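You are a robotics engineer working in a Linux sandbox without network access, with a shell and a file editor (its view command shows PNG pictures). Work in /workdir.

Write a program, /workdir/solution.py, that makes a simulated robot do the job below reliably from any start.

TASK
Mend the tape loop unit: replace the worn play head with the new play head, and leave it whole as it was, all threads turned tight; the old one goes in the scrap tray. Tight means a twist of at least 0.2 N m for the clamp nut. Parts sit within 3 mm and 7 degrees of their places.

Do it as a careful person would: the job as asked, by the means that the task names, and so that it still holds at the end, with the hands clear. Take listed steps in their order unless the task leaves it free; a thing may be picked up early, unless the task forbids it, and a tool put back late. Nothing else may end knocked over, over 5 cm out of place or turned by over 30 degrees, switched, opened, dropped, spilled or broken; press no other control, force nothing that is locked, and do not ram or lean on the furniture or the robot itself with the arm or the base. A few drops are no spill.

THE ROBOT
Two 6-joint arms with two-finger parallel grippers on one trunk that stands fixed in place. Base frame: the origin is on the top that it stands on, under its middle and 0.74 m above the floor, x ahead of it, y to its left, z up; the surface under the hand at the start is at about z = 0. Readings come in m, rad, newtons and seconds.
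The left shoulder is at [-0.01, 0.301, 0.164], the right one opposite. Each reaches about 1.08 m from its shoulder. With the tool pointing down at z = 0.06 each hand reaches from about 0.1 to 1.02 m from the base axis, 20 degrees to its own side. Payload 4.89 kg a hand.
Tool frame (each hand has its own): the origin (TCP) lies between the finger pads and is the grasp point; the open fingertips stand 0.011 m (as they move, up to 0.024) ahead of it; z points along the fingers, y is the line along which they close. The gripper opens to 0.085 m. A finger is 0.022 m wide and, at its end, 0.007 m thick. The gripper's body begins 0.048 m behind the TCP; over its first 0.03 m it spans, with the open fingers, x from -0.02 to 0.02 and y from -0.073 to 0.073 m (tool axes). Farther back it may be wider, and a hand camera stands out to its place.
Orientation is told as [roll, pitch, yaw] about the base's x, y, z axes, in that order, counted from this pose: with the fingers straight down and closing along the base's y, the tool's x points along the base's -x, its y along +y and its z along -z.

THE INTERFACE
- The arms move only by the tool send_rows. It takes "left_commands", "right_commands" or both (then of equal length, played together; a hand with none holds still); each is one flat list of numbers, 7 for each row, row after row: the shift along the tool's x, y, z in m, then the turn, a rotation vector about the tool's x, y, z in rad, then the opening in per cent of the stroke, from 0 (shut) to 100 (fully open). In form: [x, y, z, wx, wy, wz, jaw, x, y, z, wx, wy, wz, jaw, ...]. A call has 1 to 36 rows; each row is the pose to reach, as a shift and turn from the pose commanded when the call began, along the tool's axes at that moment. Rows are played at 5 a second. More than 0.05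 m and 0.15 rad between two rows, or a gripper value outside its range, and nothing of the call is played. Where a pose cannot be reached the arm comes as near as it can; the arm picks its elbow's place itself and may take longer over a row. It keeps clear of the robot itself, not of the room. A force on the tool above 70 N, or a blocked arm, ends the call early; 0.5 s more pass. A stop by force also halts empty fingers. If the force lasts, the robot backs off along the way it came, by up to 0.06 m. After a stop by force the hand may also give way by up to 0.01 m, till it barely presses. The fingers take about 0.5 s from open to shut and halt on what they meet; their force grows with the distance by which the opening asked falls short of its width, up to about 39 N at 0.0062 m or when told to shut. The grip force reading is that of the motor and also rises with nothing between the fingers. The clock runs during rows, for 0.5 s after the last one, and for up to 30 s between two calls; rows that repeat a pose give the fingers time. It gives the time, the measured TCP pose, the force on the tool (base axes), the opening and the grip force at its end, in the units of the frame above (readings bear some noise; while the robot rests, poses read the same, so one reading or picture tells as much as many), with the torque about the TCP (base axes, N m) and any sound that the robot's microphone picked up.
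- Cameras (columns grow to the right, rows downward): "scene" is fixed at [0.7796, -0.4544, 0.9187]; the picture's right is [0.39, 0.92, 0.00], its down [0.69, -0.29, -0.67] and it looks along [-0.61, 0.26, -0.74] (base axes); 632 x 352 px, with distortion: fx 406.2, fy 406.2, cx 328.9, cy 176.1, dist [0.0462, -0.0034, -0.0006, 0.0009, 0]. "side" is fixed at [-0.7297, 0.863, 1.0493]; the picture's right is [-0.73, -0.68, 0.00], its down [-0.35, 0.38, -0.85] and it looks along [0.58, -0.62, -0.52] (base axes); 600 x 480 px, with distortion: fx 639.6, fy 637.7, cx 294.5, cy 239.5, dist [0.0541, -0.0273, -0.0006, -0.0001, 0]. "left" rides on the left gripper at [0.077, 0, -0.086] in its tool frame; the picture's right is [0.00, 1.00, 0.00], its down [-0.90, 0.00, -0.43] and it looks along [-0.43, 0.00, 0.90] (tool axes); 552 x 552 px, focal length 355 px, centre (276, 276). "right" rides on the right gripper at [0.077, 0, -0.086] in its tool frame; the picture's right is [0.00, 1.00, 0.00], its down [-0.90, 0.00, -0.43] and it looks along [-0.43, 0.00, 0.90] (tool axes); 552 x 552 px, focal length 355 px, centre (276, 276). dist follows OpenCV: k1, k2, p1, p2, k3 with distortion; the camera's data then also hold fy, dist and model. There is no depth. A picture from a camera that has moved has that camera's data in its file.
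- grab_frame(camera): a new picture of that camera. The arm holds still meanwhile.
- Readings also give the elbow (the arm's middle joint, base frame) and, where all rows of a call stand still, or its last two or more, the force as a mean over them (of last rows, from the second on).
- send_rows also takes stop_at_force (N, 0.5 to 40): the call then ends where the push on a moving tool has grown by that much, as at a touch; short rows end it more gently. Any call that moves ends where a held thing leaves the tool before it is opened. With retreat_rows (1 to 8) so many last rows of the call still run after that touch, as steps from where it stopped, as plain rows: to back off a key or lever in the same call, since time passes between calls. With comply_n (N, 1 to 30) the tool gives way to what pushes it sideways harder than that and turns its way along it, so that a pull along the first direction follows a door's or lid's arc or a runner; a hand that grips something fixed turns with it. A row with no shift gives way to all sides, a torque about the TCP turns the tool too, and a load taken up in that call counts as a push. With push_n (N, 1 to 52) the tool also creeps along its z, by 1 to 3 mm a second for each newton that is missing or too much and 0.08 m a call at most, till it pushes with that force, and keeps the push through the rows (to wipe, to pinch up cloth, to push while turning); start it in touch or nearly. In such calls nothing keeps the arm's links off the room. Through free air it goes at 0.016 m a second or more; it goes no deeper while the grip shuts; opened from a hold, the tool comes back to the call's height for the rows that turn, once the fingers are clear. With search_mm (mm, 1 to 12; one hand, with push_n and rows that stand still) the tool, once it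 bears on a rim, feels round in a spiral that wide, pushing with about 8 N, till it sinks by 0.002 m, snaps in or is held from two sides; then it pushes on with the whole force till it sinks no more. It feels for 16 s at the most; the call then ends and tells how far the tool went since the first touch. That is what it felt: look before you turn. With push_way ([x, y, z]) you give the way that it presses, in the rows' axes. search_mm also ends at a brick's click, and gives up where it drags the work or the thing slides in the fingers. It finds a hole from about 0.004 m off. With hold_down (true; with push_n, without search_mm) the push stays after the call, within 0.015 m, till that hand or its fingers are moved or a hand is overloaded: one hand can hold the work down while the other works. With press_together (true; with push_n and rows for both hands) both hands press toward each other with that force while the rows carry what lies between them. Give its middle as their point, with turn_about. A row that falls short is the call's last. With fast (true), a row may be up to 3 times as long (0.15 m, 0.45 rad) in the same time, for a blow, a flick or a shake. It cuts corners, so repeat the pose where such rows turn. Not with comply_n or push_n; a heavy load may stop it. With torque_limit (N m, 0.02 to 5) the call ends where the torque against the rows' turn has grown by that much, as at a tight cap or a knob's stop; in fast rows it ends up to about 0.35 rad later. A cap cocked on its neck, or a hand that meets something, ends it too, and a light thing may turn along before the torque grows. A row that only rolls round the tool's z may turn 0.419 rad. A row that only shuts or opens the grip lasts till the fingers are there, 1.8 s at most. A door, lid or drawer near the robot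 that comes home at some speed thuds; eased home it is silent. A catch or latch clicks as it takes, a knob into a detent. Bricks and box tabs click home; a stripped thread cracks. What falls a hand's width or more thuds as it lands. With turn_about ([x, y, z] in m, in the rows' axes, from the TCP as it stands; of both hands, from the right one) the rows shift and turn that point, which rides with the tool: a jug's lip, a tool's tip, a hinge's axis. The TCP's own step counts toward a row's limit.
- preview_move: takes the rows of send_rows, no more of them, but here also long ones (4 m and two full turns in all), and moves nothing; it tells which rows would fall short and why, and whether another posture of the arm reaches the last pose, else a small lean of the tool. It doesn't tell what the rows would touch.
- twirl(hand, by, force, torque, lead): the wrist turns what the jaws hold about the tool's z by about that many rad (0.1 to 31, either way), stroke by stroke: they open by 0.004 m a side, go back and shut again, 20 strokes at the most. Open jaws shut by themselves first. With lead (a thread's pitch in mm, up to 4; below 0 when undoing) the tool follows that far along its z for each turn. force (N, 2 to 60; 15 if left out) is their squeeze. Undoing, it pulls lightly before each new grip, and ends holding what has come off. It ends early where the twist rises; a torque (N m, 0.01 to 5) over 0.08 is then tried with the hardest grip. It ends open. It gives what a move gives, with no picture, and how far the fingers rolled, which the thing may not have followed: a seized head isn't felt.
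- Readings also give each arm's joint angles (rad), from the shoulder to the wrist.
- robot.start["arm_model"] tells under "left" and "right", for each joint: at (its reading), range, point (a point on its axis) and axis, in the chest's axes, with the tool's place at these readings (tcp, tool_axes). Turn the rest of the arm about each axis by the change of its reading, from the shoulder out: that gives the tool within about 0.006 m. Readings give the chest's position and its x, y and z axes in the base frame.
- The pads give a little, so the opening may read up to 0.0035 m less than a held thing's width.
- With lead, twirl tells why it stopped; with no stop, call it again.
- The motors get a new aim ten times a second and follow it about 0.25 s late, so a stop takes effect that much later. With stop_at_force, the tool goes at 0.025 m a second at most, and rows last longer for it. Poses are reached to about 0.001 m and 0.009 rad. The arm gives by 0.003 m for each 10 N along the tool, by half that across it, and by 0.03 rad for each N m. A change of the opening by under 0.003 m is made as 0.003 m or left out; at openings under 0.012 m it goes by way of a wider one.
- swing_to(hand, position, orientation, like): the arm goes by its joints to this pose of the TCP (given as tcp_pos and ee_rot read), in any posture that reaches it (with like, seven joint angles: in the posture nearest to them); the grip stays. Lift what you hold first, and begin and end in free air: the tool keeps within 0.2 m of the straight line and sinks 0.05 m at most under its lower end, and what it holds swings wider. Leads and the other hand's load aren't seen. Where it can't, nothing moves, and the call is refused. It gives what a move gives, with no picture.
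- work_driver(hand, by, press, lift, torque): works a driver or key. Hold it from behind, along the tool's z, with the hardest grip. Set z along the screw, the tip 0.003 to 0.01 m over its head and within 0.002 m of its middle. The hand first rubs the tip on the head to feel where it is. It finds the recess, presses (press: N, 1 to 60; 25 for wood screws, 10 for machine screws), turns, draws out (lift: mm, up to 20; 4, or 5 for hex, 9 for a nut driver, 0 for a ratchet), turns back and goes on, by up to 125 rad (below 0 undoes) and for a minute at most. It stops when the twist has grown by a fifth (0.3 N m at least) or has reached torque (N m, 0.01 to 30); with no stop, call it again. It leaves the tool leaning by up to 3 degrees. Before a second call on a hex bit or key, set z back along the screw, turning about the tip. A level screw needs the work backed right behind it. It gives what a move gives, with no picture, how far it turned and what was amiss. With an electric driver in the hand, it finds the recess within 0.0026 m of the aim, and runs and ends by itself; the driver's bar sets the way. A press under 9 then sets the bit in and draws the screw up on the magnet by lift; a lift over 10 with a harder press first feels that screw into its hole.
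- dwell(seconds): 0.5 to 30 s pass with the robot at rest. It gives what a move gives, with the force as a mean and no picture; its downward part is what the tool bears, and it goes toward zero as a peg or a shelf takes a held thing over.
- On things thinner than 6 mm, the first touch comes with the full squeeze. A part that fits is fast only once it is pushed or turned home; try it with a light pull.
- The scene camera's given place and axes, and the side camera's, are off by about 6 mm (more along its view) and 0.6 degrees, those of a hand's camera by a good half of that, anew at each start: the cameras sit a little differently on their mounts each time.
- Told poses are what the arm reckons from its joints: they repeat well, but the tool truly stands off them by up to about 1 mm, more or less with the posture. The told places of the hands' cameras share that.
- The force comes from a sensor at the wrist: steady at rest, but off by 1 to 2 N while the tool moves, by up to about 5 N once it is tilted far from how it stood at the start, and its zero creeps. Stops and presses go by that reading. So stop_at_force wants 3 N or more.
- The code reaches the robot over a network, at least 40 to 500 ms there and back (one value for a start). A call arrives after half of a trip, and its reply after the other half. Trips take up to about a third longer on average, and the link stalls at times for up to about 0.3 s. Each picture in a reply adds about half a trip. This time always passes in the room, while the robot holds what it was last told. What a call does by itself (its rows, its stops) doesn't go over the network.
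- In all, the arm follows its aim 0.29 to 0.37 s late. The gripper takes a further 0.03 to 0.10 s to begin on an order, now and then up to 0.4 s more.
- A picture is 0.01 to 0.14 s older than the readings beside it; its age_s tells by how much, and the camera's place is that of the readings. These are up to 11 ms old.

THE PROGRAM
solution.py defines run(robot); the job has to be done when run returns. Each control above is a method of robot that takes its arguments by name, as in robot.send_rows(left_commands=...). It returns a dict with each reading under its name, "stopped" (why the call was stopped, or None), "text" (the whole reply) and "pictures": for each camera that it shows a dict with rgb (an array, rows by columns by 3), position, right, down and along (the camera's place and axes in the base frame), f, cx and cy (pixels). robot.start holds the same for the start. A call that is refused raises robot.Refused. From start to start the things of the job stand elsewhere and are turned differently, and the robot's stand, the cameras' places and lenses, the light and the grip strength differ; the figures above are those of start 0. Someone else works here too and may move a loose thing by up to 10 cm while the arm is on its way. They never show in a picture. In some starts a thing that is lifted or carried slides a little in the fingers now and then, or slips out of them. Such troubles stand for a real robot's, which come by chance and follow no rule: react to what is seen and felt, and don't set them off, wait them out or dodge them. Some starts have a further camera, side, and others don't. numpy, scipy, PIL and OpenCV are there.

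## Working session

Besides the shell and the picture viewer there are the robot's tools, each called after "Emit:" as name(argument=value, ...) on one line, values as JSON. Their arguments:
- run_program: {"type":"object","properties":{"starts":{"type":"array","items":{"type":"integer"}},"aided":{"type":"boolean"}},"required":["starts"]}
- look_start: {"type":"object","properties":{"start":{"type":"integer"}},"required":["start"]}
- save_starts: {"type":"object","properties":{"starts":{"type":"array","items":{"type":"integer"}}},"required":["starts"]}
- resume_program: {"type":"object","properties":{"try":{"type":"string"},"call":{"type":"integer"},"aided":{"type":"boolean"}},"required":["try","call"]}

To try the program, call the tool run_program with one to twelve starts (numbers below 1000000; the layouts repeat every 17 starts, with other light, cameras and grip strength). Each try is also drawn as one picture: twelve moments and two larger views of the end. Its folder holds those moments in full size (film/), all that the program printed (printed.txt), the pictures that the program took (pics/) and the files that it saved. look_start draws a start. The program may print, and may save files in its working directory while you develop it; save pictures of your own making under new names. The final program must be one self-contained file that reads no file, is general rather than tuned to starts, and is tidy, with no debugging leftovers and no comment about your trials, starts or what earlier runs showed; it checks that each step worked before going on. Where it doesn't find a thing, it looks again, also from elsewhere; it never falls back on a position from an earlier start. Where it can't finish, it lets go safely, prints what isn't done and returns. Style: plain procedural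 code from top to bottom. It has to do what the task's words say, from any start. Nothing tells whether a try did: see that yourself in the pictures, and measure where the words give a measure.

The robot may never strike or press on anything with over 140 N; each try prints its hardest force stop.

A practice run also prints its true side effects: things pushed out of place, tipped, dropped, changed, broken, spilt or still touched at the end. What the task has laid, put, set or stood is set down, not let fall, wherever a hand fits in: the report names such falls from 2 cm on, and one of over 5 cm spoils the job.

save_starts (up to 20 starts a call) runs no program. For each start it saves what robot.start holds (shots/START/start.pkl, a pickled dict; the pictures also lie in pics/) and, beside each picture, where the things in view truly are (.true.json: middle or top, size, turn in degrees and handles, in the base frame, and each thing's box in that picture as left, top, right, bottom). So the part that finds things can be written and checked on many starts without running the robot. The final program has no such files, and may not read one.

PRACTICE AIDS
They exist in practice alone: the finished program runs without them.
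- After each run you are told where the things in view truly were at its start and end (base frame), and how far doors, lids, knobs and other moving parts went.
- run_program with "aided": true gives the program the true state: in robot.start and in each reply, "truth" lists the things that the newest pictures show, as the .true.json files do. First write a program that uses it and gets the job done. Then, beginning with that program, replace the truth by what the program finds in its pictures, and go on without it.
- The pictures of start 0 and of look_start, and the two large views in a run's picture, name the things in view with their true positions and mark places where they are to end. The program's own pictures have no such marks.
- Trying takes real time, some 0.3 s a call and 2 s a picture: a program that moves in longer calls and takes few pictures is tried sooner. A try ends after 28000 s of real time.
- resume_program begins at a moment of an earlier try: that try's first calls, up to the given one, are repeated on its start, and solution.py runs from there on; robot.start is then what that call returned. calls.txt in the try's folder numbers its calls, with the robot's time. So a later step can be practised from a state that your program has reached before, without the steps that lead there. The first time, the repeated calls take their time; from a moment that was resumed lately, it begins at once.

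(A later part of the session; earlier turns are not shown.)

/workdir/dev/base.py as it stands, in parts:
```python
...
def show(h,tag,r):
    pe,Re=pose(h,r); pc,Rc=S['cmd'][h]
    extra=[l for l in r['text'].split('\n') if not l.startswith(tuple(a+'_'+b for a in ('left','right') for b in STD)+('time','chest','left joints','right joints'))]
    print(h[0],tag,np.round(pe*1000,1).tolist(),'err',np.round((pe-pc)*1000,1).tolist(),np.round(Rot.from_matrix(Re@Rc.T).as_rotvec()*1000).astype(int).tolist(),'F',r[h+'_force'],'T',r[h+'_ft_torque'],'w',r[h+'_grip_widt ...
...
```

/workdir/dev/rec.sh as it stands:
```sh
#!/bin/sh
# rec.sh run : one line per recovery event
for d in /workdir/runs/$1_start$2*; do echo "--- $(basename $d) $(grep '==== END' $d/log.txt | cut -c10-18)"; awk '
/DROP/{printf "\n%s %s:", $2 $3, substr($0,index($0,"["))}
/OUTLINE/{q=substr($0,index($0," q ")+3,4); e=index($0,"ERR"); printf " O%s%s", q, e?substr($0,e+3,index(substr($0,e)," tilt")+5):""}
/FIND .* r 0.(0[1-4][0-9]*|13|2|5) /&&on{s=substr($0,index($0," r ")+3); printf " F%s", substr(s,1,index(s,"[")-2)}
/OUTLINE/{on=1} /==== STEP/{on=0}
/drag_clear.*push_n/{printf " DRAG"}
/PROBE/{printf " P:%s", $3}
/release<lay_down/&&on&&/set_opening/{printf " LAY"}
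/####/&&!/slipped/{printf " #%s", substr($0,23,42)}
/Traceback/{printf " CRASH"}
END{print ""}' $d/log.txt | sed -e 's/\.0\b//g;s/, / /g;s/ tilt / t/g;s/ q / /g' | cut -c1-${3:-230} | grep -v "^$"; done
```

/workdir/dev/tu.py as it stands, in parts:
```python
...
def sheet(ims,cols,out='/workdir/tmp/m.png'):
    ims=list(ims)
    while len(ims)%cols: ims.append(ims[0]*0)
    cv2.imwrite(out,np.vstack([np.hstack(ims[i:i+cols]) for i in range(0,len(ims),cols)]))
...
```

Emit:
run_program(starts=[0,5,8,10,11,12,13,14], aided=true)

```text
start 0: the program ran to its end; ended at 1652 s after 899 calls; force stops 0; side effects: none; picture: runs/033_start0/film.png
truly, at the start (base frame, m): tape loop unit middle [0.196, -0.108, 0.066], turned -86.0 degrees; new play head middle [0.16, 0.183, 0.011], turned -86.0 degrees; head cover middle [0.184, -0.109, 0.105], turned -86.0 degrees; echo scrap top [0.24, -0.363, 0.004], turned -89.0 degrees; echo leaflet middle [0.463, -0.039, 0.133], turned -94.0 degrees; red kids t-shirt middle [0.452, -0.618, 0.044], its own corners (two of the hem, then the upper outer ends) [[0.446, -0.558, 0.01], [0.46, -0.619, 0.006], [0.349, -0.661, 0.005], [0.534, -0.571, 0.005]], the middle of its top edge [0.422, -0.663, 0.009], 16% lying open; merch bin middle [0.44, -0.613, 0.043], turned -90.0 degrees
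truly, at the end (base frame, m): tape loop unit middle [0.196, -0.108, 0.066], turned -86.0 degrees; head cover middle [0.184, -0.109, 0.105], turned -86.0 degrees; worn play head middle [0.24, -0.358, 0.013], turned 3.0 degrees; echo scrap top [0.24, -0.363, 0.004], turned -89.0 degrees; purple mini lead middle [0.395, 0.407, 0.011]; red mini lead middle [0.395, 0.439, 0.011]; purple mini plug middle [0.242, 0.407, 0.014], turned 90.0 degrees; green mini lead middle [0.395, 0.471, 0.011]; left lead board middle [0.395, 0.455, 0.004], turned -90.0 degrees; red mini plug middle [0.242, 0.439, 0.014], turned 90.0 degrees; green mini plug middle [0.242, 0.471, 0.014], turned 90.0 degrees; orange mini lead middle [0.395, 0.503, 0.011]

start 5: the program ran to its end; ended at 642 s after 323 calls; force stops 0; side effects: none; picture: runs/033_start5/film.png
truly, at the start (base frame, m): tape loop unit middle [0.215, 0.029, 0.066], turned -108.0 degrees; new play head middle [0.279, 0.333, 0.015], turned -112.0 degrees; head cover middle [0.203, 0.033, 0.105], turned -108.0 degrees; echo scrap top [0.247, -0.288, 0.004], turned -69.0 degrees; red kids t-shirt middle [0.452, -0.518, 0.044], its own corners (two of the hem, then the upper outer ends) [[0.446, -0.458, 0.01], [0.46, -0.519, 0.006], [0.349, -0.561, 0.005], [0.534, -0.471, 0.005]], the middle of its top edge [0.422, -0.563, 0.009], 16% lying open; echo leaflet middle [0.495, -0.013, 0.133], turned -98.0 degrees; merch bin middle [0.44, -0.513, 0.043], turned -90.0 degrees
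truly, at the end (base frame, m): tape loop unit middle [0.215, 0.029, 0.066], turned -108.0 degrees; erase head middle [0.214, 0.067, 0.091], turned -108.0 degrees; record head middle [0.203, 0.033, 0.091], turned -108.0 degrees; new play head middle [0.279, 0.333, 0.015], turned -112.0 degrees; head shield middle [0.223, 0.028, 0.092], turned -108.0 degrees; clamp bar middle [0.366, 0.264, 0.005], turned -90.0 degrees; clamp nut middle [0.29, 0.087, 0.088], turned -159.0 degrees; clamp nut middle [0.242, -0.062, 0.088], turned -44.0 degrees; head cover middle [0.515, 0.34, 0.033], turned -3.0 degrees; worn play head middle [0.192, -0.001, 0.091], turned -111.0 degrees; echo scrap top [0.247, -0.288, 0.004], turned -69.0 degrees; spare head pad middle [0.233, 0.302, 0.006], turned -87.0 degrees; purple mini lead middle [0.395, 0.507, 0.011]
Stopped, as the hand cannot get at the shield. Not done: take off the shield; secure the left nut; secure the

start 8: the program ran to its end; ended at 1104 s after 576 calls; force stops 0; side effects: none; picture: runs/033_start8/film.png
truly, at the start (base frame, m): tape loop unit middle [0.164, 0.074, 0.066], turned -92.0 degrees; new play head middle [0.212, 0.44, 0.015], turned -89.0 degrees; head cover middle [0.152, 0.075, 0.105], turned -92.0 degrees; echo scrap top [0.242, -0.183, 0.004], turned -97.0 degrees; echo leaflet middle [0.469, 0.064, 0.133], turned -74.0 degrees; purple mini plug middle [0.549, 0.607, 0.014], turned -90.0 degrees; spare head pad middle [0.23, 0.39, 0.006], turned -90.0 degrees; purple mini lead middle [0.395, 0.607, 0.011]; red mini plug middle [0.549, 0.639, 0.014], turned -90.0 degrees; red mini lead middle [0.395, 0.639, 0.011]; green mini plug middle [0.549, 0.671, 0.014], turned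 -90.0 degrees; left lead board middle [0.395, 0.655, 0.004], turned -90.0 degrees
truly, at the end (base frame, m): tape loop unit middle [0.164, 0.074, 0.066], turned -92.0 degrees; erase head middle [0.153, 0.11, 0.091], turned -92.0 degrees; record head middle [0.152, 0.074, 0.091], turned -92.0 degrees; new play head middle [0.151, 0.038, 0.091], turned -92.0 degrees; head shield middle [0.151, 0.074, 0.103], turned 88.0 degrees; clamp bar middle [0.151, 0.074, 0.113], turned -92.0 degrees; clamp nut middle [0.22, 0.151, 0.088], turned -59.0 degrees; clamp nut middle [0.258, -0.002, 0.013], turned -92.0 degrees; head cover middle [0.486, 0.475, 0.033], turned -45.0 degrees; worn play head middle [0.242, -0.189, 0.019], turned -7.0 degrees; echo scrap top [0.242, -0.183, 0.004], turned -97.0 degrees; spare head pad middle [0.23, 0.39, 0.006], turned -90.0 degrees; echo leaflet middle [0.469, 0.064, 0.133], turned -74.0 degrees
Stopped, as the hand cannot get at the right nut. Not done: fit the right nut; fit the left nut; fit the cover

start 10: the program ran to its end; ended at 708 s after 420 calls; force stops 0; side effects: none; picture: runs/033_start10/film.png
truly, at the start (base frame, m): tape loop unit middle [0.206, 0.087, 0.066], turned -107.0 degrees; new play head middle [0.287, 0.427, 0.009], turned 105.0 degrees; head cover middle [0.194, 0.091, 0.105], turned -107.0 degrees; echo scrap top [0.263, -0.215, 0.004], turned -72.0 degrees; echo leaflet middle [0.506, 0.054, 0.133], turned -92.0 degrees; purple mini plug middle [0.549, 0.607, 0.014], turned -90.0 degrees; spare head pad middle [0.22, 0.403, 0.006], turned -86.0 degrees; purple mini lead middle [0.395, 0.607, 0.011]; red mini plug middle [0.549, 0.639, 0.014], turned -90.0 degrees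; red mini lead middle [0.395, 0.639, 0.011]
truly, at the end (base frame, m): tape loop unit middle [0.205, 0.087, 0.066], turned -107.0 degrees; new play head middle [0.38, 0.385, 0.015], turned 90.0 degrees; head shield middle [0.194, 0.091, 0.103], turned -107.0 degrees; clamp bar middle [0.194, 0.091, 0.113], turned -107.0 degrees; clamp nut middle [0.217, 0.165, 0.124], turned -107.0 degrees; clamp nut middle [0.171, 0.016, 0.124], turned -107.0 degrees; head cover middle [0.272, 0.303, 0.068], turned -111.0 degrees; echo scrap top [0.263, -0.215, 0.004], turned -72.0 degrees; spare head pad middle [0.22, 0.403, 0.006], turned -86.0 degrees
Stopped, as the fingers did not close on the cover, time after time. Not done: take off the cover; look at the

start 11: the program ran to its end; ended at 833 s after 442 calls; force stops 0; side effects: none; picture: runs/033_start11/film.png
truly, at the start (base frame, m): tape loop unit middle [0.198, 0.034, 0.066], turned -89.0 degrees; new play head middle [0.29, 0.335, 0.011], turned 82.0 degrees; head cover middle [0.186, 0.033, 0.105], turned -89.0 degrees; echo scrap top [0.243, -0.311, 0.004], turned -115.0 degrees; echo leaflet middle [0.493, -0.051, 0.133], turned -107.0 degrees; red kids t-shirt middle [0.452, -0.518, 0.044], its own corners (two of the hem, then the upper outer ends) [[0.446, -0.458, 0.01], [0.46, -0.519, 0.006], [0.349, -0.561, 0.005], [0.534, -0.471, 0.005]], the middle of its top edge [0.422, -0.563, 0.009], 16% lying open; scrap tray middle [0.243, -0.311, 0.011], turned -115.0 degrees; purple mini plug middle [0.549, 0.507, 0.014], turned -90.0 degrees
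truly, at the end (base frame, m): tape loop unit middle [0.198, 0.034, 0.066], turned -89.0 degrees; erase head middle [0.185, 0.069, 0.091], turned -89.0 degrees; record head middle [0.186, 0.033, 0.091], turned -89.0 degrees; new play head middle [0.35, 0.295, 0.015], turned 90.0 degrees; head shield middle [0.364, 0.175, 0.006], turned -180.0 degrees; clamp bar middle [0.397, 0.235, 0.005], turned 179.0 degrees; clamp nut middle [0.251, 0.113, 0.088], turned -114.0 degrees; clamp nut middle [0.253, -0.043, 0.088], turned -35.0 degrees; head cover middle [0.381, 0.43, 0.033], turned 0.0 degrees; worn play head middle [0.186, -0.003, 0.091], turned -89.0 degrees; echo scrap top [0.243, -0.311, 0.004], turned -115.0 degrees; spare head pad middle [0.229, 0.337, 0.006], turned -96.0 degrees; purple mini lead middle [0.395, 0.507, 0.011]
Stopped, as the fingers met something on their way to the shield, time after time. Not done: take off the shie

start 12: the program ran to its end; ended at 1746 s after 884 calls; force stops 0; side effects: none; picture: runs/033_start12/film.png
truly, at the start (base frame, m): tape loop unit middle [0.225, 0.099, 0.066], turned -94.0 degrees; new play head middle [0.216, 0.437, 0.027], turned 150.0 degrees; head cover middle [0.213, 0.1, 0.105], turned -94.0 degrees; echo scrap top [0.227, -0.185, 0.004], turned -89.0 degrees; echo leaflet middle [0.517, 0.029, 0.133], turned -98.0 degrees; purple mini plug middle [0.549, 0.607, 0.014], turned -90.0 degrees; purple mini lead middle [0.395, 0.607, 0.011]
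truly, at the end (base frame, m): tape loop unit middle [0.225, 0.099, 0.066], turned -94.0 degrees; new play head middle [0.21, 0.064, 0.091], turned -94.0 degrees; head cover middle [0.213, 0.1, 0.105], turned -94.0 degrees; worn play head middle [0.225, -0.183, 0.019], turned -89.0 degrees; echo scrap top [0.227, -0.185, 0.004], turned -89.0 degrees; spare head pad middle [0.231, 0.417, 0.006], turned -70.0 degrees

start 13: the program ran to its end; ended at 1711 s after 915 calls; force stops 1, the hardest at 70 N; side effects: none; picture: runs/033_start13/film.png
truly, at the start (base frame, m): tape loop unit middle [0.161, 0.075, 0.066], turned -85.0 degrees; new play head middle [0.2, 0.312, 0.027], turned -49.0 degrees; head cover middle [0.149, 0.074, 0.105], turned -85.0 degrees; echo scrap top [0.235, -0.214, 0.004], turned -69.0 degrees; purple mini plug middle [0.549, 0.557, 0.014], turned -90.0 degrees; red mini plug middle [0.549, 0.589, 0.014], turned -90.0 degrees; green mini plug middle [0.549, 0.621, 0.014], turned -90.0 degrees; orange mini plug middle [0.549, 0.653, 0.014], turned -90.0 degrees; echo leaflet middle [0.464, 0.12, 0.133], turned -99.0 degrees; purple mini lead middle [0.395, 0.557, 0.011]; red mini lead middle [0.395, 0.589, 0.011]; left lead board middle [0.395, 0.605, 0.004], turned -90.0 degrees; green mini lead middle [0.395, 0.621, 0.011]; orange mini lead middle [0.395, 0.653, 0.011]
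truly, at the end (base frame, m): tape loop unit middle [0.161, 0.075, 0.066], turned -85.0 degrees; new play head middle [0.152, 0.037, 0.091], turned -85.0 degrees; head cover middle [0.149, 0.074, 0.105], turned 95.0 degrees; worn play head middle [0.231, -0.206, 0.013], turned -68.0 degrees; echo scrap top [0.235, -0.214, 0.004], turned -70.0 degrees; echo leaflet middle [0.464, 0.12, 0.133], turned -99.0 degrees; spare head pad middle [0.23, 0.34, 0.006], turned -90.0 degrees

start 14: the program ran to its end; ended at 1897 s after 1003 calls; force stops 0; side effects: none; picture: runs/033_start14/film.png
truly, at the start (base frame, m): tape loop unit middle [0.184, 0.076, 0.066], turned -103.0 degrees; new play head middle [0.244, 0.344, 0.015], turned -164.0 degrees; head cover middle [0.172, 0.079, 0.105], turned -103.0 degrees; echo scrap top [0.236, -0.191, 0.004], turned -123.0 degrees; echo leaflet middle [0.495, 0.074, 0.133], turned -96.0 degrees; purple mini plug middle [0.549, 0.607, 0.014], turned -90.0 degrees; red mini plug middle [0.549, 0.639, 0.014], turned -90.0 degrees; green mini plug middle [0.549, 0.671, 0.014], turned -90.0 degrees; orange mini plug middle [0.549, 0.703, 0.014], turned -90.0 degrees; purple mini lead middle [0.395, 0.607, 0.011]; red mini lead middle [0.395, 0.639, 0.011]; left lead board middle [0.395, 0.655, 0.004], turned -90.0 degrees; green mini lead middle [0.395, 0.671, 0.011]
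truly, at the end (base frame, m): tape loop unit middle [0.184, 0.076, 0.066], turned -103.0 degrees; new play head middle [0.164, 0.043, 0.091], turned -103.0 degrees; head cover middle [0.172, 0.079, 0.105], turned 77.0 degrees; worn play head middle [0.233, -0.191, 0.019], turned -123.0 degrees; echo scrap top [0.236, -0.191, 0.004], turned -123.0 degrees; spare head pad middle [0.238, 0.391, 0.006], turned -93.0 degrees; echo leaflet middle [0.495, 0.074, 0.133], turned -96.0 degrees
```

```bash
cd /workdir; sh dev/rec.sh 033 "" 260
```

```text
--- 033_start0 t 1652.0 
coverat [-137 49 201]: O3.50 [16 5 25] t30  F0.049 0.19 cover O1.81 [1 7 8] t0 2 F0.049 0.84 cover P:False/t0
rightnut [78 33 174]: O2.19 F0.019 0.33 nut F0.13 0.98 nut P:False/t0
wornhead [47 2 195]: O2.16 F0.019 0.00 head
shieldat [-0 11 146]: O4.51 F0.032 0.00 shield DRAG O4.80 F0.032 0.65 shield P:False/t0
rightnut [-219 93 66]: O1.10 [-2 1 1] t0 2 F0.019 0.80 nut P:False/t0
coverat [-155 56 213]: O2.41 [6 7 7] t90  F0.049 0.49 cover F0.13 0.93 cover on its side O0.32 [-0 3 9] t0 2 O0.47 [-1 3 8] t0 2 F0.2 0.80 cover P:False/t0
--- 033_start10 t 708.2 m
coverat [-194 50 179]: O3.22 [2 -6 39] t90  F0.049 0.38 cover # the fingers did not close on the cover. O3.30 [3 -8 42] t90  F0.049 0.44 cover O3.18 [2 -9 41] t90  F0.049 0.38 cover # the fingers did not close on the cover. O3.20 [1 -6 40] t90  F0.049 0.33 cov
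--- 033_start11 t 832.6 m
 O2.00 [1 -1 4] t90  F0.019 0.88 head on its back F0.13 0.91 head on its side F0.13 0.98 head P:False/t0
barat [-228 110 70]: O3.26 [1 -2 0] t7 2 F0.046 0.50 bar F0.13 0.99 bar P:False/t0
shieldat [-0 33 147]: O5.80 F0.032 0.72 shield P:True/t180 # the fingers met something on their way to F0.13 0.77 shield P:True/t180 # the fingers met something on their way to F0.13 0.81 shield P:True/t180 # the fingers met something on their way to F0.13 0.8
--- 033_start12 t 1745.7 
leftnut [-53 54 126]: O4.68 [-1 1 -2] t0 2 F0.019 0.92 nut P:False/t0
rightnut [94 52 146]: O1.73 [-60 -162 -7] t0 2 F0.019 0.14 nut
barat [-211 95 65]: O3.85 [-0 0 4] t0 2 F0.046 0.99 bar P:False/t0
shieldat [-0 33 147]: O5.37 [0 2 1] t157 F0.032 0.00 shield DRAG O3.57 F0.032 0.46 shield F0.13 0.95 shield P:True/tNone P:False/t0 DRAG O3.22 [-69 -215 -12] t0 2 F0.019 0.51 nut F0.13 0.81 nut P:True/t180 P:False/t0
newhead [-251 134 63]: O0.00 [1 3 5] t0 2 O0.07 [-166 -279 89] t0 2 F0.2 0.97 head P:False/t0
rightnut [-278 243 42]: O0.48 [1 2 9] t0 2 O0.63 [2 4 9] t0 2 F0.019 0.92 nut P:False/t0
--- 033_start13 t 1711.1 
newhead [-330 174 54]: O1.07 [-0 4 0] t0 2 F0.019 0.99 head F0.13 0.98 head P:False/t0
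coverat [-115 150 107]: O3.87 [-0 -1 11] t0 3 F0.049 0.80 cover P:False/t0
rightnut [80 54 141]: O3.20 F0.019 0.84 nut P:False/t0
wornhead [40 10 167]: O5.42 F0.019 0.26 head on its side # the fingers did not close on the worn hea O4.78 F0.019 0.50 head on its side DRAG O4.69 F0.019 0.51 head
newhead [-353 266 63]: O0.00 [-1 5 5] t0 2 O0.00 [-234 -412 84] t0 2 F0.2 0.98 head P:False/t0
shieldat [0 0 147]: O4.92 F0.032 0.64 shield DRAG O4.67 F0.032 0.76 shield P:True/t180 P:False/t0
--- 033_start14 t 1897.1 
leftnut [-85 40 174]: O2.82 F0.019 0.96 nut # a move ended early: stopped in row 1 (lef # a move ended early: stopped in row 1 (lef P:False/t0
rightnut [71 34 174]: O1.72 [-378 -406 73] t0 2 F0.019 0.78 nut P:True/tNone P:False/t0
barat [21 44 153]: O5.38 F0.046 0.61 bar DRAG O5.20 F0.046 0.91 bar DRAG O4.96 F0.046 0.89 bar P:False/t180
shieldat [0 33 147]: O5.46 F0.032 0.00 shield DRAG O4.61 F0.032 0.68 shield P:True/t180 P:False/t0
shieldat [-414 356 48]: O0.08 [-7 -0 10] t0 2 O0.10 [-22 7 36] t0 2 F0.2 0.99 shield P:False/t0
barat [-490 196 70]: O1.14 [-1 -6 10] t180 F0.046 1.00 bar P:False/t180
coverat [-316 94 99]: O0.92 [4 3 10] t0 2 F0.049 0.80 cover P:False/t0
--- 033_start5 t 641.6 m
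coverat [-34 1 213]: O1.34 [1 -0 7] t18  F0.049 0.31 cover F0.13 0.80 cover P:False/t0
rightnut [26 57 123]: O3.61 [-46 -98 -1] t0 2 F0.019 0.98 nut P:False/t0
shieldat [0 55 141]: O2.23 F0.032 0.00 shield #hand cannot get at the shield. Not done: t
--- 033_start8 t 1103.6 
shieldat [0 44 146]: O5.47 F0.032 0.56 shield DRAG O4.93 F0.032 0.61 shield P:True/t180 P:False/t0
wornhead [163 110 136]: O1.13 F0.019 0.52 head on its side
shieldat [-391 176 41]: O0.91 [7 -7 25] t0 2 F0.032 0.89 shield P:False/t0
rightnut [70 122 123]: O1.20 [-1 2 0] t90  F0.019 0.16 nut #hand cannot get at the right nut. Not done
```

```bash
cd /workdir; grep -n -B12 -A3 "70 N\|above" runs/033_start13/log.txt | grep -v preview | cut -c1-230 | head -40; echo; grep -n -A14 "DROP shield" runs/033_start11/log.txt | tail -3 | cut -c1-200;  grep -n -A14 "PROBE shield" runs/033_start11/log.txt | head -22 | cut -c1-230
```

```text
134-   FIND new head r 0.11 q 0.93 head [379.7, 459.8, 0.0] 89.4 ERR [-0.3, -0.2] -0.6 tilt 0 0.0s
135-==== STEP remove cover t 186.5
136-143 t191 travel<go_over<approach 15  [149.0, 74.0, 182.8] [0.0, -1.49] F [0.4, -0.6, 0.9] T 0.02 w 85.3  
137-144 look<look<confirm PIC 29
138-   FIND unit r 0.11 q 0.91 unit [148.8, 73.3, 0.0] -85.5 ERR [-0.3, -0.7] -0.5 tilt 0 0.1s
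139-145 t193 move<line_up<grasp 2  [148.6, 73.1, 182.8] [-0.0, -1.49] F [0.6, 0.0, 0.5] T 0.01 w 82.3  
140-146 t196 move<grasp<grasp 14 {'stop_at_force': 6} [148.9, 72.8, 116.5] [0.0, -1.49] F [-0.6, -0.4, 1.2] T 0.03 w 82.3  
141-147 t198 set_opening<grasp<grasp 1  [149.1, 73.0, 116.9] [-0.0, -1.49] F [-0.3, -1.3, 1.3] T -0.12 w 52.0  
142-148 t200 move<take<remove 7  [149.4, 72.4, 128.6] [-0.0, -1.49] F [-0.8, -0.3, -1.0] T 0.01 w 52.0 IH [1.0, -0.0, 0.0] y0 t0 heard: pop
143-149 t204 move<rise<take 14  [148.9, 73.0, 211.9] [0.0, -1.49] F [0.2, -0.6, -1.2] T -0.01 w 52.0 IH [1.0, 0.0, 1.0] y0 t0 
144-   DROP cover at [-115.0, 150.0, 107.0]
145-151 t212 travel<bring_over<lay_down 31  [297.0, 219.5, 98.2] [-0.0, -1.56] F [-0.5, -0.9, 0.6] T 0.01 w 59.8 IH [-17.0, 22.0, 45.0] y0 t48 
146:152 t214 travel<bring_over<lay_down 1  [297.8, 219.1, 104.6] [0.0, -1.56] F [-0.6, -0.4, -0.1] T 0.0 w 0.0 IH [-18.0, -10.0, 59.0] y3 t0 stops so far: 1, the hardest at 70 N stopped in row 1 (left hand): the force on the tool 
147-####  Trying again, as the cover slipped out of the fingers.
148:153 t216 move<rise<empty_hand 7  [297.7, 218.8, 171.9] [0.0, -1.56] F [-0.5, -1.0, 0.3] T 0.0 w 0.0  stops so far: 1, the hardest at 70 N
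149:155 t223 travel<compare<hunt 28  [152.8, 25.3, 226.2] [0.11, 1.65] F [-0.1, 0.9, -0.1] T -0.02 w 85.3  stops so far: 1, the hardest at 70 N
150-156 look<look<compare PIC 30
151:158 t228 travel<compare<hunt 16  [131.7, 70.3, 227.1] [0.1, 0.08] F [0.5, -0.4, 0.0] T 0.02 w 85.3  stops so far: 1, the hardest at 70 N
152-159 look<look<compare PIC 31
153:161 t233 travel<compare<hunt 16  [144.8, 117.9, 227.3] [0.1, -1.49] F [-0.1, -1.4, 0.5] T 0.01 w 85.3  stops so far: 1, the hardest at 70 N
154-162 look<look<compare PIC 32
155:164 t237 travel<compare<hunt 16  [165.6, 72.7, 227.3] [0.1, -3.06] F [-0.8, -0.1, 1.0] T 0.0 w 85.3  stops so far: 1, the hardest at 70 N
156-165 look<look<compare PIC 33
157:167 t244 travel<compare<hunt 26  [550.0, 350.1, 421.1] [0.3, 0.0] F [0.5, -1.0, -0.8] T -0.02 w 85.3  stops so far: 1, the hardest at 70 N
158-168 look<look<compare PIC 34
159:170 t247 travel<compare<hunt 8  [359.7, 330.4, 419.9] [0.2, -0.0] F [1.2, -0.2, 0.1] T 0.0 w 85.3  stops so far: 1, the hardest at 70 N
160-171 look<look<compare PIC 35
161:173 t251 travel<compare<hunt 12  [299.7, -0.7, 419.2] [0.16, -0.0] F [0.3, 0.4, 0.5] T 0.03 w 85.3  stops so far: 1, the hardest at 70 N
162-174 look<look<compare PIC 36
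163:176 t254 travel<compare<hunt 8  [270.7, -221.7, 361.0] [0.15, 0.0] F [0.5, -0.1, 0.2] T 0.0 w 85.3  stops so far: 1, the hardest at 70 N
164-177 look<look<compare PIC 37
165-   OUTLINE cover r 0.2 q 3.87 [289.0, 201.0, 44.0] tilt 79 ERR [-0.0, -1.0, 11.0] tilt 0 3.1s
166:179 t262 travel<look_at<compare 14  [293.0, 198.5, 157.4] [0.2, -0.6] F [0.4, -0.9, 1.5] T 0.0 w 85.3  stops so far: 1, the hardest at 70 N
167-180 look<look<look_at PIC 38
168:182 t265 travel<look_at<compare 10  [293.5, 202.1, 157.6] [0.2, 0.3] F [0.3, -0.3, -0.5] T -0.01 w 85.3  stops so far: 1, the hardest at 70 N
169-183 look<look<look_at PIC 39
170:185 t270 travel<look_at<compare 16  [289.5, 195.4, 158.2] [0.2, -1.5] F [0.3, -0.6, 1.2] T 0.02 w 85.3  stops so far: 1, the hardest at 70 N
171-186 look<look<look_at PIC 40
172-   FIND cover r 0.049 q 0.80 cover [288.4, 202.2, 0.0] 94.1 ERR [-0.6, 0.2] 0.1 tilt 0 0.8s
173:188 t278 travel<go_over<approach 28  [284.6, 251.8, 118.2] [0.0, 1.64] F [0.3, -1.1, 0.1] T 0.02 w 85.3  stops so far: 1, the hardest at 70 N

301-326 look<look<compare PIC 63
302-328 t620 travel<compare<hunt 28  [269.7, -220.1, 359.9] [0.15, 0.0] F [-0.6, 0.1, -0.5] T 0.03 w 84.8  
303-329 look<look<compare PIC 64
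337:   PROBE shield True/t180
338-369 t692 travel<go_over<approach 28  [389.4, 175.4, 79.8] [0.79, 3.14] F [2.7, -0.3, -0.2] T 0.03 w 85.1  
339-370 t694 move<line_up<grasp 2  [389.4, 175.5, 79.7] [0.79, 3.14] F [2.7, -0.1, 0.1] T 0.01 w 45.1  
340-371 t696 move<grasp<grasp 10 {'stop_at_force': 6} [389.1, 175.0, 43.7] [0.79, -3.14] F [3.6, -0.6, 0.0] T 0.06 w 45.1  stopped in row 9 (left hand): the force on the tool changed by as much as was asked; the commanded pose now
341-####  Trying again, as the fingers met something on their way to the shield.
342-372 t698 move<rise<empty_hand 4  [388.6, 175.1, 74.7] [0.79, -3.14] F [2.8, -0.4, -0.8] T 0.03 w 45.1  
343-374 t704 travel<look_at<hunt 24  [363.2, 176.1, 143.2] [0.2, -0.6] F [0.6, 0.2, -0.6] T 0.03 w 85.1  
344-375 look<look<look_at PIC 73
345-377 t707 travel<look_at<hunt 8  [362.4, 174.9, 143.2] [0.2, 0.1] F [0.2, 0.3, 0.2] T 0.03 w 85.1  
346-378 look<look<look_at PIC 74
347-   FIND shield r 0.13 q 0.77 shield [364.7, 175.1, 0.0] -179.7 ERR [0.7, 0.1] 0.3 tilt 180 0.3s
348-380 t710 travel<go_over<approach 4  [364.5, 175.1, 75.6] [0.0, 0.01] F [0.5, 0.1, 0.7] T 0.03 w 85.1  
349-381 look<look<confirm PIC 75
350-   FIND shield r 0.11 q 0.90 shield [364.5, 175.0, 0.0] -179.9 ERR [0.5, 0.0] 0.1 tilt 180 0.1s
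351-382 t712 move<line_up<lies_upside_down 2  [364.5, 175.1, 75.5] [0.0, -0.0] F [0.0, 0.2, 0.7] T 0.04 w 0.0  
--
354:   PROBE shield True/t180
355-386 t725 travel<go_over<approach 28  [388.5, 174.8, 80.3] [0.79, -3.14] F [2.3, -0.8, 0.0] T 0.09 w 85.1  
356-387 t726 move<line_up<grasp 2  [388.5, 174.8, 80.2] [0.79, -3.14] F [2.5, -0.6, 0.0] T 0.07 w 45.1  
357-388 t729 move<grasp<grasp 11 {'stop_at_force': 6} [388.9, 175.9, 43.5] [0.78, -3.14] F [2.4, -0.1, -0.1] T 0.01 w 45.1  stopped in row 10 (left hand): the force on the tool changed by as much as was asked; the commanded pose n
358-####  Trying again, as the fingers met something on their way to the shield.
359-389 t730 move<rise<empty_hand 4  [388.9, 175.8, 74.5] [0.79, -3.14] F [2.3, 0.0, -0.3] T 0.0 w 45.1  
```

```bash
cd /workdir; ls runs/033_start11/film; grep -c "met something" runs/033_start11/log.txt; grep -B1 "met something" runs/033_start11/log.txt | grep grasp | cut -c1-140; sed -n '/DROP shield/,/PROBE shield/p' runs/033_start11/log.txt | grep -vE "preview|look<|travel<compare" | cut -c1-200
```

```text
00_0s.png
01_27s.png
02_71s.png
03_96s.png
04_143s.png
05_189s.png
06_269s.png
07_335s.png
08_471s.png
09_585s.png
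10_769s.png
11_833s.png
6
371 t696 move<grasp<grasp 10 {'stop_at_force': 6} [389.1, 175.0, 43.7] [0.79, -3.14] F [3.6, -0.6, 0.0] T 0.06 w 45.1  stopped in row 9 (lef
388 t729 move<grasp<grasp 11 {'stop_at_force': 6} [388.9, 175.9, 43.5] [0.78, -3.14] F [2.4, -0.1, -0.1] T 0.01 w 45.1  stopped in row 10 (l
405 t761 move<grasp<grasp 10 {'stop_at_force': 6} [388.6, 176.1, 44.4] [0.79, -3.14] F [2.9, -0.4, 0.1] T 0.04 w 45.1  stopped in row 9 (lef
422 t793 move<grasp<grasp 10 {'stop_at_force': 6} [388.9, 174.5, 43.4] [0.79, -3.13] F [2.5, -0.9, -0.4] T 0.09 w 45.1  stopped in row 9 (le
439 t824 move<grasp<grasp 10 {'stop_at_force': 6} [389.2, 174.7, 42.6] [0.78, -3.14] F [3.3, -0.9, -0.3] T 0.08 w 44.8  stopped in row 10 (l
   DROP shield at [-0.0, 33.0, 147.0]
312 t588 travel<bring_over<lay_down 9  [241.9, 35.0, 141.0] [0.0, -1.55] F [0.4, 0.3, 0.2] T 0.03 w 37.2 IH [-1.0, -7.0, 34.0] y3 t180 
313 t590 travel<bring_over<lay_down 1  [241.9, 35.0, 141.0] [0.0, -1.55] F [0.3, 0.5, 0.0] T 0.03 w 0.0 IH [-1.0, -7.0, 34.0] y3 t180 
####  Trying again, as the shield slipped out of the fingers.
314 t591 move<rise<empty_hand 4  [241.7, 35.4, 172.8] [0.0, -1.55] F [0.8, -0.2, -0.3] T 0.0 w 0.0  
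   OUTLINE shield r 0.2 q 5.80 [234.0, 33.0, 87.0] tilt 0  2.9s
340 t638 travel<look_at<compare 16  [238.3, 30.2, 201.3] [0.2, -0.6] F [0.3, 0.1, 0.0] T 0.03 w 84.8  
343 t642 travel<look_at<compare 10  [238.9, 35.0, 201.2] [0.2, 0.3] F [-0.3, -0.2, 0.3] T 0.02 w 84.8  
346 t646 travel<look_at<compare 16  [234.8, 28.8, 200.4] [0.2, -1.5] F [0.7, 0.0, -0.5] T 0.03 w 84.8  
   FIND shield r 0.032 q 0.72 shield [235.8, 33.9, 81.5] 93.6 ERR [0.8, -0.1] -0.4 tilt 180 0.2s
349 t649 travel<go_over<approach 4  [236.3, 25.3, 159.7] [0.35, -1.5] F [1.4, -0.1, 0.0] T 0.1 w 84.8  
   FIND shield r 0.008 q 0.88 shield [235.6, 33.9, 81.5] 93.4 ERR [0.6, -0.1] -0.6 tilt 180 0.0s
351 t651 move<line_up<grasp 2  [236.3, 25.4, 159.8] [0.35, -1.51] F [1.7, 0.1, -0.1] T 0.14 w 44.8  
352 t654 move<grasp<grasp 10 {'stop_at_force': 6} [235.8, 25.3, 109.9] [0.35, -1.51] F [1.0, 0.0, -0.6] T 0.09 w 44.8  
353 t655 set_opening<grasp<grasp 1  [235.8, 25.3, 110.2] [0.35, -1.51] F [1.0, 0.6, 0.3] T 0.09 w 29.1  
354 t657 set_opening<take<approach 1  [235.7, 25.2, 110.2] [0.35, -1.51] F [0.7, 0.0, 0.0] T 0.08 w 29.1 IH [0.0, -0.0, 0.0] y1 t180 
355 t658 move<rise<take 3  [235.7, 25.6, 125.2] [0.35, -1.51] F [0.9, -0.2, -1.7] T 0.08 w 29.1 IH [-0.0, -0.0, -0.0] y1 t180 
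357 t665 travel<bring_over<lay_down 25  [355.4, 174.8, 43.5] [0.35, -3.14] F [0.8, -0.6, -0.8] T 0.04 w 29.1 IH [-1.0, -0.0, -0.0] y1 t180 
358 t667 move<line_up<lower_onto 2  [356.5, 174.7, 43.0] [0.35, -3.14] F [0.7, -0.8, -0.7] T 0.05 w 29.1 IH [-1.0, -0.0, 0.0] y1 t180 
359 t669 move<lower_onto<lay_down 14 {'stop_at_force': 4} [356.5, 174.7, 29.4] [0.35, -3.14] F [0.9, -0.5, 0.4] T 0.01 w 29.1 IH [-1.0, -0.0, -0.0] y-0 t180 stopped in row 7 (left hand): the force on 
360 t670 set_opening<release<release 1  [356.5, 174.8, 29.3] [0.35, -3.14] F [0.7, -0.3, 0.2] T 0.02 w 43.1  
361 t671 move<rise<release 2  [356.5, 174.8, 58.8] [0.35, -3.14] F [1.1, -0.1, -0.9] T -0.01 w 43.1  
363 t678 travel<go_over<approach 28  [365.0, 175.2, 75.3] [0.01, -0.0] F [-0.3, -0.1, 0.0] T 0.02 w 84.8  
   FIND shield r 0.11 q 0.89 shield [364.9, 175.1, 0.0] -0.1 ERR [0.9, 0.1] -0.1 tilt 180 0.1s
365 t680 move<line_up<lies_upside_down 2  [365.0, 175.2, 75.1] [0.01, -0.0] F [-0.1, -0.1, -0.3] T 0.01 w 0.0  
366 t684 move<lies_upside_down<lies_upside_down 16 {'stop_at_force': 3} [364.3, 175.3, 28.5] [-0.0, -0.0] F [0.8, 0.3, -0.1] T 0.03 w 0.0  
367 t685 move<rise<lies_upside_down 3  [364.6, 175.2, 57.3] [-0.0, -0.0] F [0.4, 0.1, -0.8] T 0.01 w 0.0  
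   PROBE shield True/t180
```

View /workdir/runs/033_start11/film.png

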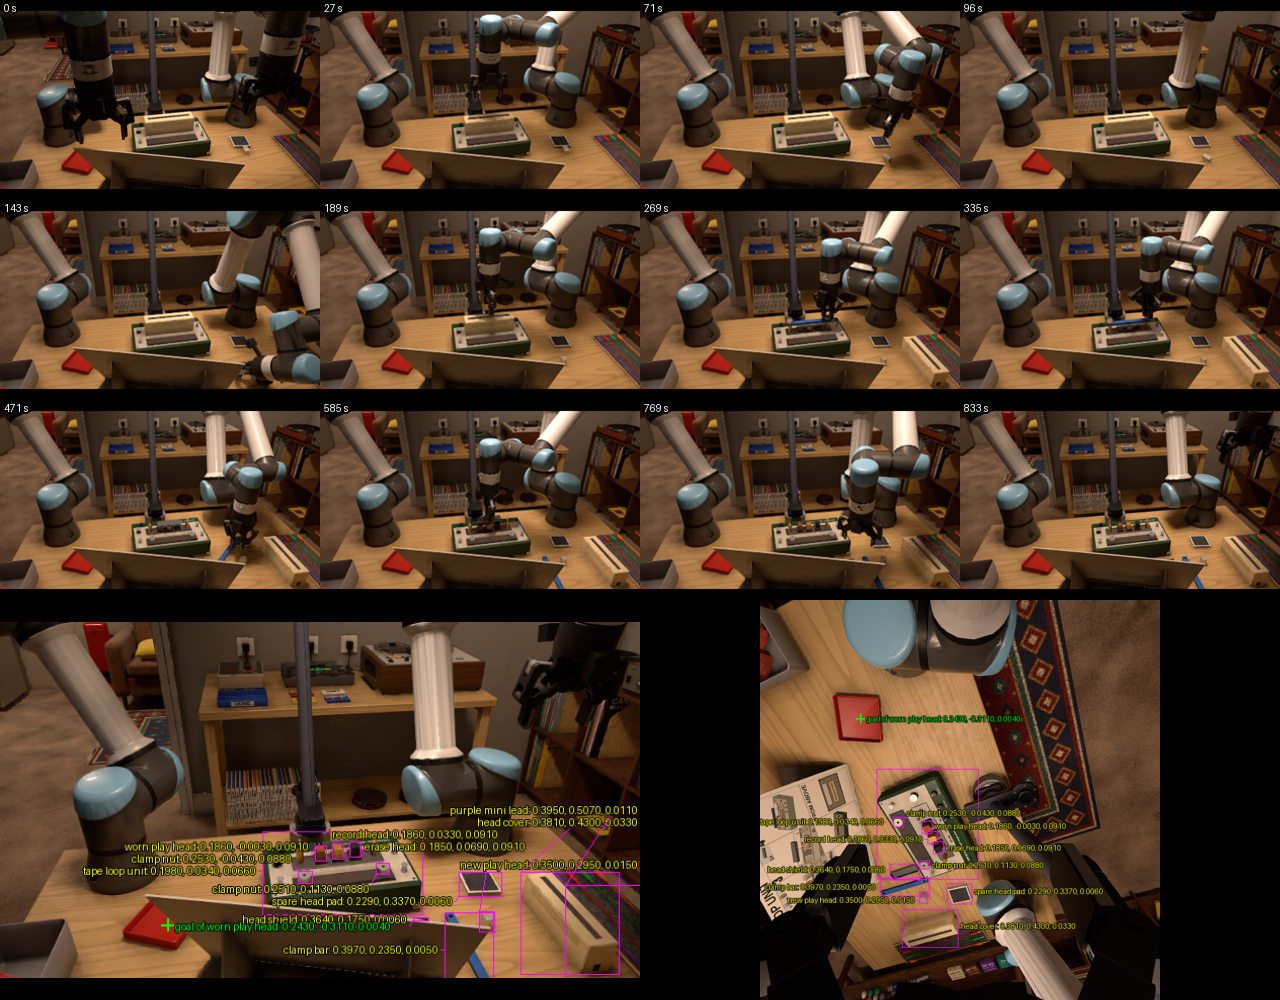

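```bash
cd /workdir; for r in 5:"DROP shield" 8:"DROP right nut" 10:"DROP cover"; do s=${r%%:*}; echo "=== $s"; sed -n "/${r#*:}/,\$p" runs/033_start$s/log.txt | grep -vE "travel<compare|travel<look_at|look<compare" | cut -c1-170 | awk '/preview/{n++; if(n>2) next} {print}' | head -22; done
```

```text
=== 5
   DROP shield at [0.0, 55.0, 141.0]
285 t557 travel<bring_over<lay_down 11  [266.3, 14.0, 135.1] [0.0, -1.89] F [-0.5, 0.7, 1.5] T 0.02 w 37.2 IH [-1.0, -46.0, 23.0] y0 t109 
286 t558 travel<bring_over<lay_down 1  [266.8, 13.6, 135.0] [0.0, -1.89] F [-0.3, 0.9, 1.0] T 0.03 w 0.0 IH [-0.0, -46.0, 23.0] y0 t109 
####  Trying again, as the shield slipped out of the fingers.
287 t560 move<rise<empty_hand 4  [266.8, 13.7, 166.5] [0.0, -1.89] F [0.2, 0.6, 0.4] T 0.02 w 0.0  
   OUTLINE shield r 0.2 q 2.23 [219.0, 30.0, 86.0] tilt 5  2.9s
314 look<look<look_at PIC 61
317 look<look<look_at PIC 62
320 look<look<look_at PIC 63
   FIND shield r 0.032 q 0.00 shield [0.0, 0.0, 0.0] -0.0 ERR [-223.0, -28.0] 18.0 tilt 109 0.1s
####  Stopped, as the hand cannot get at the shield. Not done: take off the shield; secure the left nut; secure the right nut; secure the bar; secure the shield; look at 
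321 t638 move<rise<empty_hand 1  [219.5, 25.7, 200.0] [0.2, -1.5] F [0.7, 1.2, -0.6] T 0.06 w 84.8  
323 t642 travel<let_go 14  [359.9, 329.6, 420.4] [0.2, 0.0] F [-0.8, 0.8, -0.1] T 0.03 w 84.8  
==== END t 641.6 mount [-1.3, 4.5, 4.1, 1.9, -1.2, 4.5]
=== 8
   DROP right nut at [70.0, 122.0, 123.0]
538 t1039 travel<bring_over<fit_in 12  [248.6, -0.2, 122.5] [0.0, -0.44] F [-0.1, 0.3, -0.3] T 0.01 w 33.3 IH [-10.0, 2.0, 91.0] y0 t90 
539 t1040 travel<bring_over<fit_in 1  [248.7, -0.2, 122.5] [-0.0, -0.44] F [-0.5, -0.3, -0.4] T 0.01 w 0.0 IH [-9.0, 3.0, 91.0] y0 t90 
####  Trying again, as the right nut slipped out of the fingers.
540 t1042 move<rise<empty_hand 4  [247.5, -0.3, 156.8] [-0.0, -0.44] F [-0.5, 0.2, -0.9] T 0.0 w 0.0  
   OUTLINE right nut r 0.2 q 1.20 [257.0, 0.0, 13.0] tilt 76 ERR [-1.0, 2.0, 0.0] tilt 90 2.7s
567 look<look<look_at PIC 106
570 look<look<look_at PIC 107
573 look<look<look_at PIC 108
   FIND right nut r 0.019 q 0.16 nut [255.3, -0.1, 0.0] 93.5 ERR [-2.7, 1.9] 5.5 tilt 90 0.1s
####  Stopped, as the hand cannot get at the right nut. Not done: fit the right nut; fit the left nut; fit the cover.
574 t1100 move<rise<empty_hand 1  [257.7, -4.1, 129.2] [0.2, -1.5] F [-0.5, -0.4, -0.4] T 0.0 w 85.1  
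576 t1104 travel<let_go 14  [359.2, 330.9, 419.2] [0.19, -0.0] F [-0.2, 0.4, 0.1] T 0.01 w 85.1  
==== END t 1103.6 mount [2.1, 1.2, 4.2, 12.6, 1.4, 0.4]
=== 10
   DROP cover at [-194.0, 50.0, 179.0]
64 t110 travel<bring_over<lay_down 25  [312.2, 280.7, 179.3] [0.0, -1.79] F [0.0, -0.4, 0.5] T 0.0 w 61.2 IH [13.0, -44.0, 98.0] y-8 t90 
65 t111 travel<bring_over<lay_down 1  [312.2, 280.7, 179.3] [0.0, -1.78] F [-0.1, -0.5, 0.9] T -0.01 w 0.0 IH [13.0, -44.0, 98.0] y-9 t90 
####  Trying again, as the cover slipped out of the fingers.
66 t114 move<rise<empty_hand 7  [312.0, 280.5, 245.1] [0.0, -1.78] F [0.0, -0.1, 0.1] T 0.01 w 0.0  
   OUTLINE cover r 0.2 q 3.22 [274.0, 297.0, 107.0] tilt 71 ERR [2.0, -6.0, 39.0] tilt 90 2.7s
93 look<look<look_at PIC 24
96 look<look<look_at PIC 25
99 look<look<look_at PIC 26
   FIND cover r 0.049 q 0.38 cover [258.0, 304.8, 0.0] 70.2 ERR [-14.0, 1.8] 1.2 tilt 90 0.4s
101 t169 travel<go_over<approach 8  [274.2, 296.2, 201.7] [-0.0, -1.96] F [0.5, -0.2, 0.3] T -0.01 w 85.1  
102 t170 move<line_up<grasp 2  [273.7, 297.1, 201.6] [-0.0, -1.96] F [0.4, -0.3, 0.5] T -0.01 w 85.1  
103 t174 move<grasp<grasp 13 {'stop_at_force': 6} [274.2, 297.2, 139.4] [-0.0, -1.97] F [0.3, -0.5, 1.2] T 0.01 w 85.1  
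104 t175 set_opening<grasp<grasp 1  [274.2, 297.2, 139.3] [-0.0, -1.97] F [0.4, -0.1, 1.1] T 0.01 w 0.0  
105 t177 set_opening<grasp<grasp 1  [274.2, 297.1, 139.3] [-0.0, -1.97] F [0.5, -0.2, 1.1] T 0.01 w 85.1  
####  Trying again, as the fingers did not close on the cover.
106 t179 move<rise<empty_hand 7  [273.8, 296.9, 201.8] [-0.0, -1.97] F [0.6, 0.0, 0.0] T -0.01 w 85.1  
   OUTLINE cover r 0.2 q 3.30 [275.0, 295.0, 110.0] tilt 71 ERR [3.0, -8.0, 42.0] tilt 90 2.7s
133 look<look<look_at PIC 35
136 look<look<look_at PIC 36
139 look<look<look_at PIC 37
   FIND cover r 0.049 q 0.44 cover [251.3, 320.7, 0.0] -111.1 ERR [-20.7, 17.7] -0.1 tilt 90 0.4s
```

```bash
cd /workdir/dev; cat > show.py <<'E'
# show.py run:pics ... plain pictures
from tu import *
ims=[]; S=int(os.environ.get('SZ',400))
for a in sys.argv[1:]:
    r,ns=a.split(':'); r=r.replace('_','_start')
    for n in ns.split(','):
        im=cv2.imread('/workdir/runs/%s/v%03d.png'%(r,int(n)))[::-1,::-1]; im=np.ascontiguousarray(cv2.resize((255*(im/255)**.7).astype(np.uint8),(S,S),interpolation=cv2.INTER_AREA))
        cv2.putText(im,r+' '+n,(3,14),0,.5,(255,255,0),1); ims.append(im)
sheet(ims,int(os.environ.get('C',3)))
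E
python3 show.py 033_5:61,62 033_8:106,107 033_10:24,25
```

```text
(no output)
```

View /workdir/tmp/m.png

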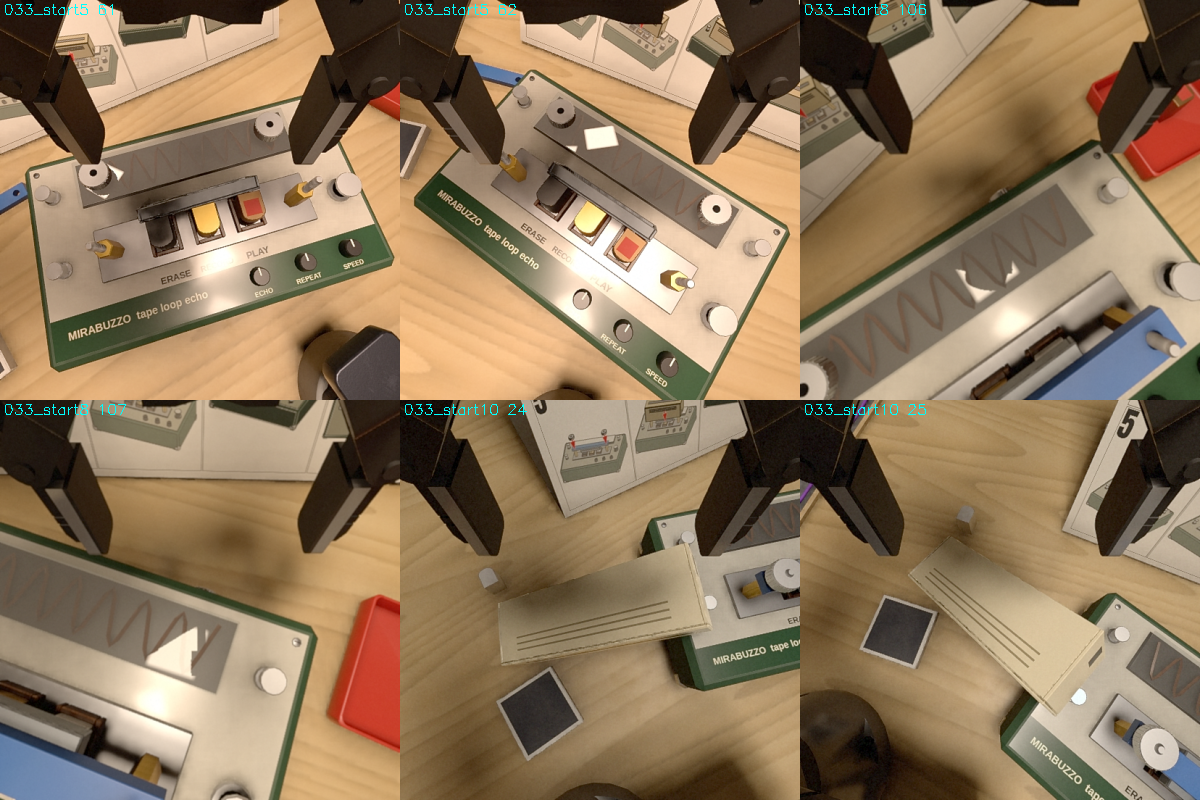

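```bash
cd /workdir/dev; cat t16.py; grep -n "compare PIC" ../runs/033_start10/log.txt | head -9 | awk '{print $NF}' | xargs
```

```text
# t16.py run:k [...]  replay the k-th compare of a run; SHOW=1 draws
from tu import *
import sol as M, re
from sol import *
def compares(run):
    out=[]; cur=[]
    for l in open(f'/workdir/runs/{run}/log.txt'):
        m=re.search(r'look<look<compare PIC (\d+)',l)
        if m: cur.append(int(m[1]))
        elif l.startswith('   OUTLINE') and cur: out.append((l[11:].split(' r 0')[0],cur)); cur=[]
    return out
def load_compare(run,k):
    name,pics=compares(run)[k]
    d=pickle.load(open(f'/workdir/runs/{run}/v{pics[0]:03d}.pkl','rb'))
    refs=d['refs']['near pictures']+d['refs']['far pictures']; pairs=[]
    for n in pics:
        h=pickle.load(open(f'/workdir/runs/{run}/v{n:03d}.pkl','rb'))['hand']
        r=min(refs,key=lambda r:np.linalg.norm(np.r_[r[2][:3]-h[:3],.1*wrap(r[2][3]-h[3])]))
        pairs.append((dict(loadv(M,run,r[0]),places=r[1]),loadv(M,run,n)))
    state['random']=np.random.default_rng(0)
    return name,pairs
TN={'cover':'head cover','nut':'clamp nut','bar':'clamp bar','shield':'head shield'}
def truth(name,views,c):
    tn=TN.get(kind_of(name),name.replace('head','play head'))
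    tr=[x for v in views for x in v['truth'] if x['name']==tn]
    return min(tr,key=lambda x:np.linalg.norm(x['centre']-c)) if tr else None
if __name__=='__main__':
  ims=[]
  for a in sys.argv[1:]:
    run,k=a.split(':'); run=run.replace('_','_start')
    for k in (range(len(compares(run))) if k=='*' else [int(k)]):
        name,pairs=load_compare(run,k); views=[v for _,v in pairs]; last=state['things'][name][:3,3]*[1,1,0]
        votes=[changes(v,o,name) for o,v in pairs]; txt=f'{run[:3]}_{run[9:]}:{k} {name}'
        for r in (.15,.45)[:1+int(os.environ.get('WIDE',1))]:
            pose,q=fit_outline(name,views,votes,last,r); c=middle_of(name,pose); t=truth(name,views,c)
            txt+=' | q %.2f tilt %.0f %s %s'%(q,np.degrees(np.arccos(abs(pose[2,2]))),t and ((c-t['centre'])*1000).round(),t and t['tilt'])
            if r==.15: p0=pose
        print(txt)
        for v,w in zip(views,votes):
            im=np.ascontiguousarray((255*(v['rgb'][:,:,::-1]/255)**.7*(.5+.5*v['free'][...,None])).astype(np.uint8))
            cs,_=cv2.findContours((w>.3).astype(np.uint8),cv2.RETR_LIST,cv2.CHAIN_APPROX_SIMPLE); cv2.drawContours(im,cs,-1,(0,255,0),1)
            for p,col in ((p0,(0,0,255)),(pose,(255,0,0)))[::-1]: cv2.polylines(im,[cv2.convexHull(project(v,apply(p,body_of(name))).clip(-3000,3000).astype(np.int32))],True,col,2)
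            ims.append(cv2.resize(im[::-1,::-1],(300,300),interpolation=cv2.INTER_AREA))
  if ims: sheet(ims[:16],4)
16 17 18 19 20 21 22 23 27
```

```bash
cd /workdir/dev; WIDE=0 python3 t16.py 033_10:0 033_5:2
```

```text
033_10:0 cover | q 3.24 tilt 73 [ 4. -1. 46.] 90
033_5:2 shield | q 2.22 tilt 1 [-4. -0. -5.] 109
```

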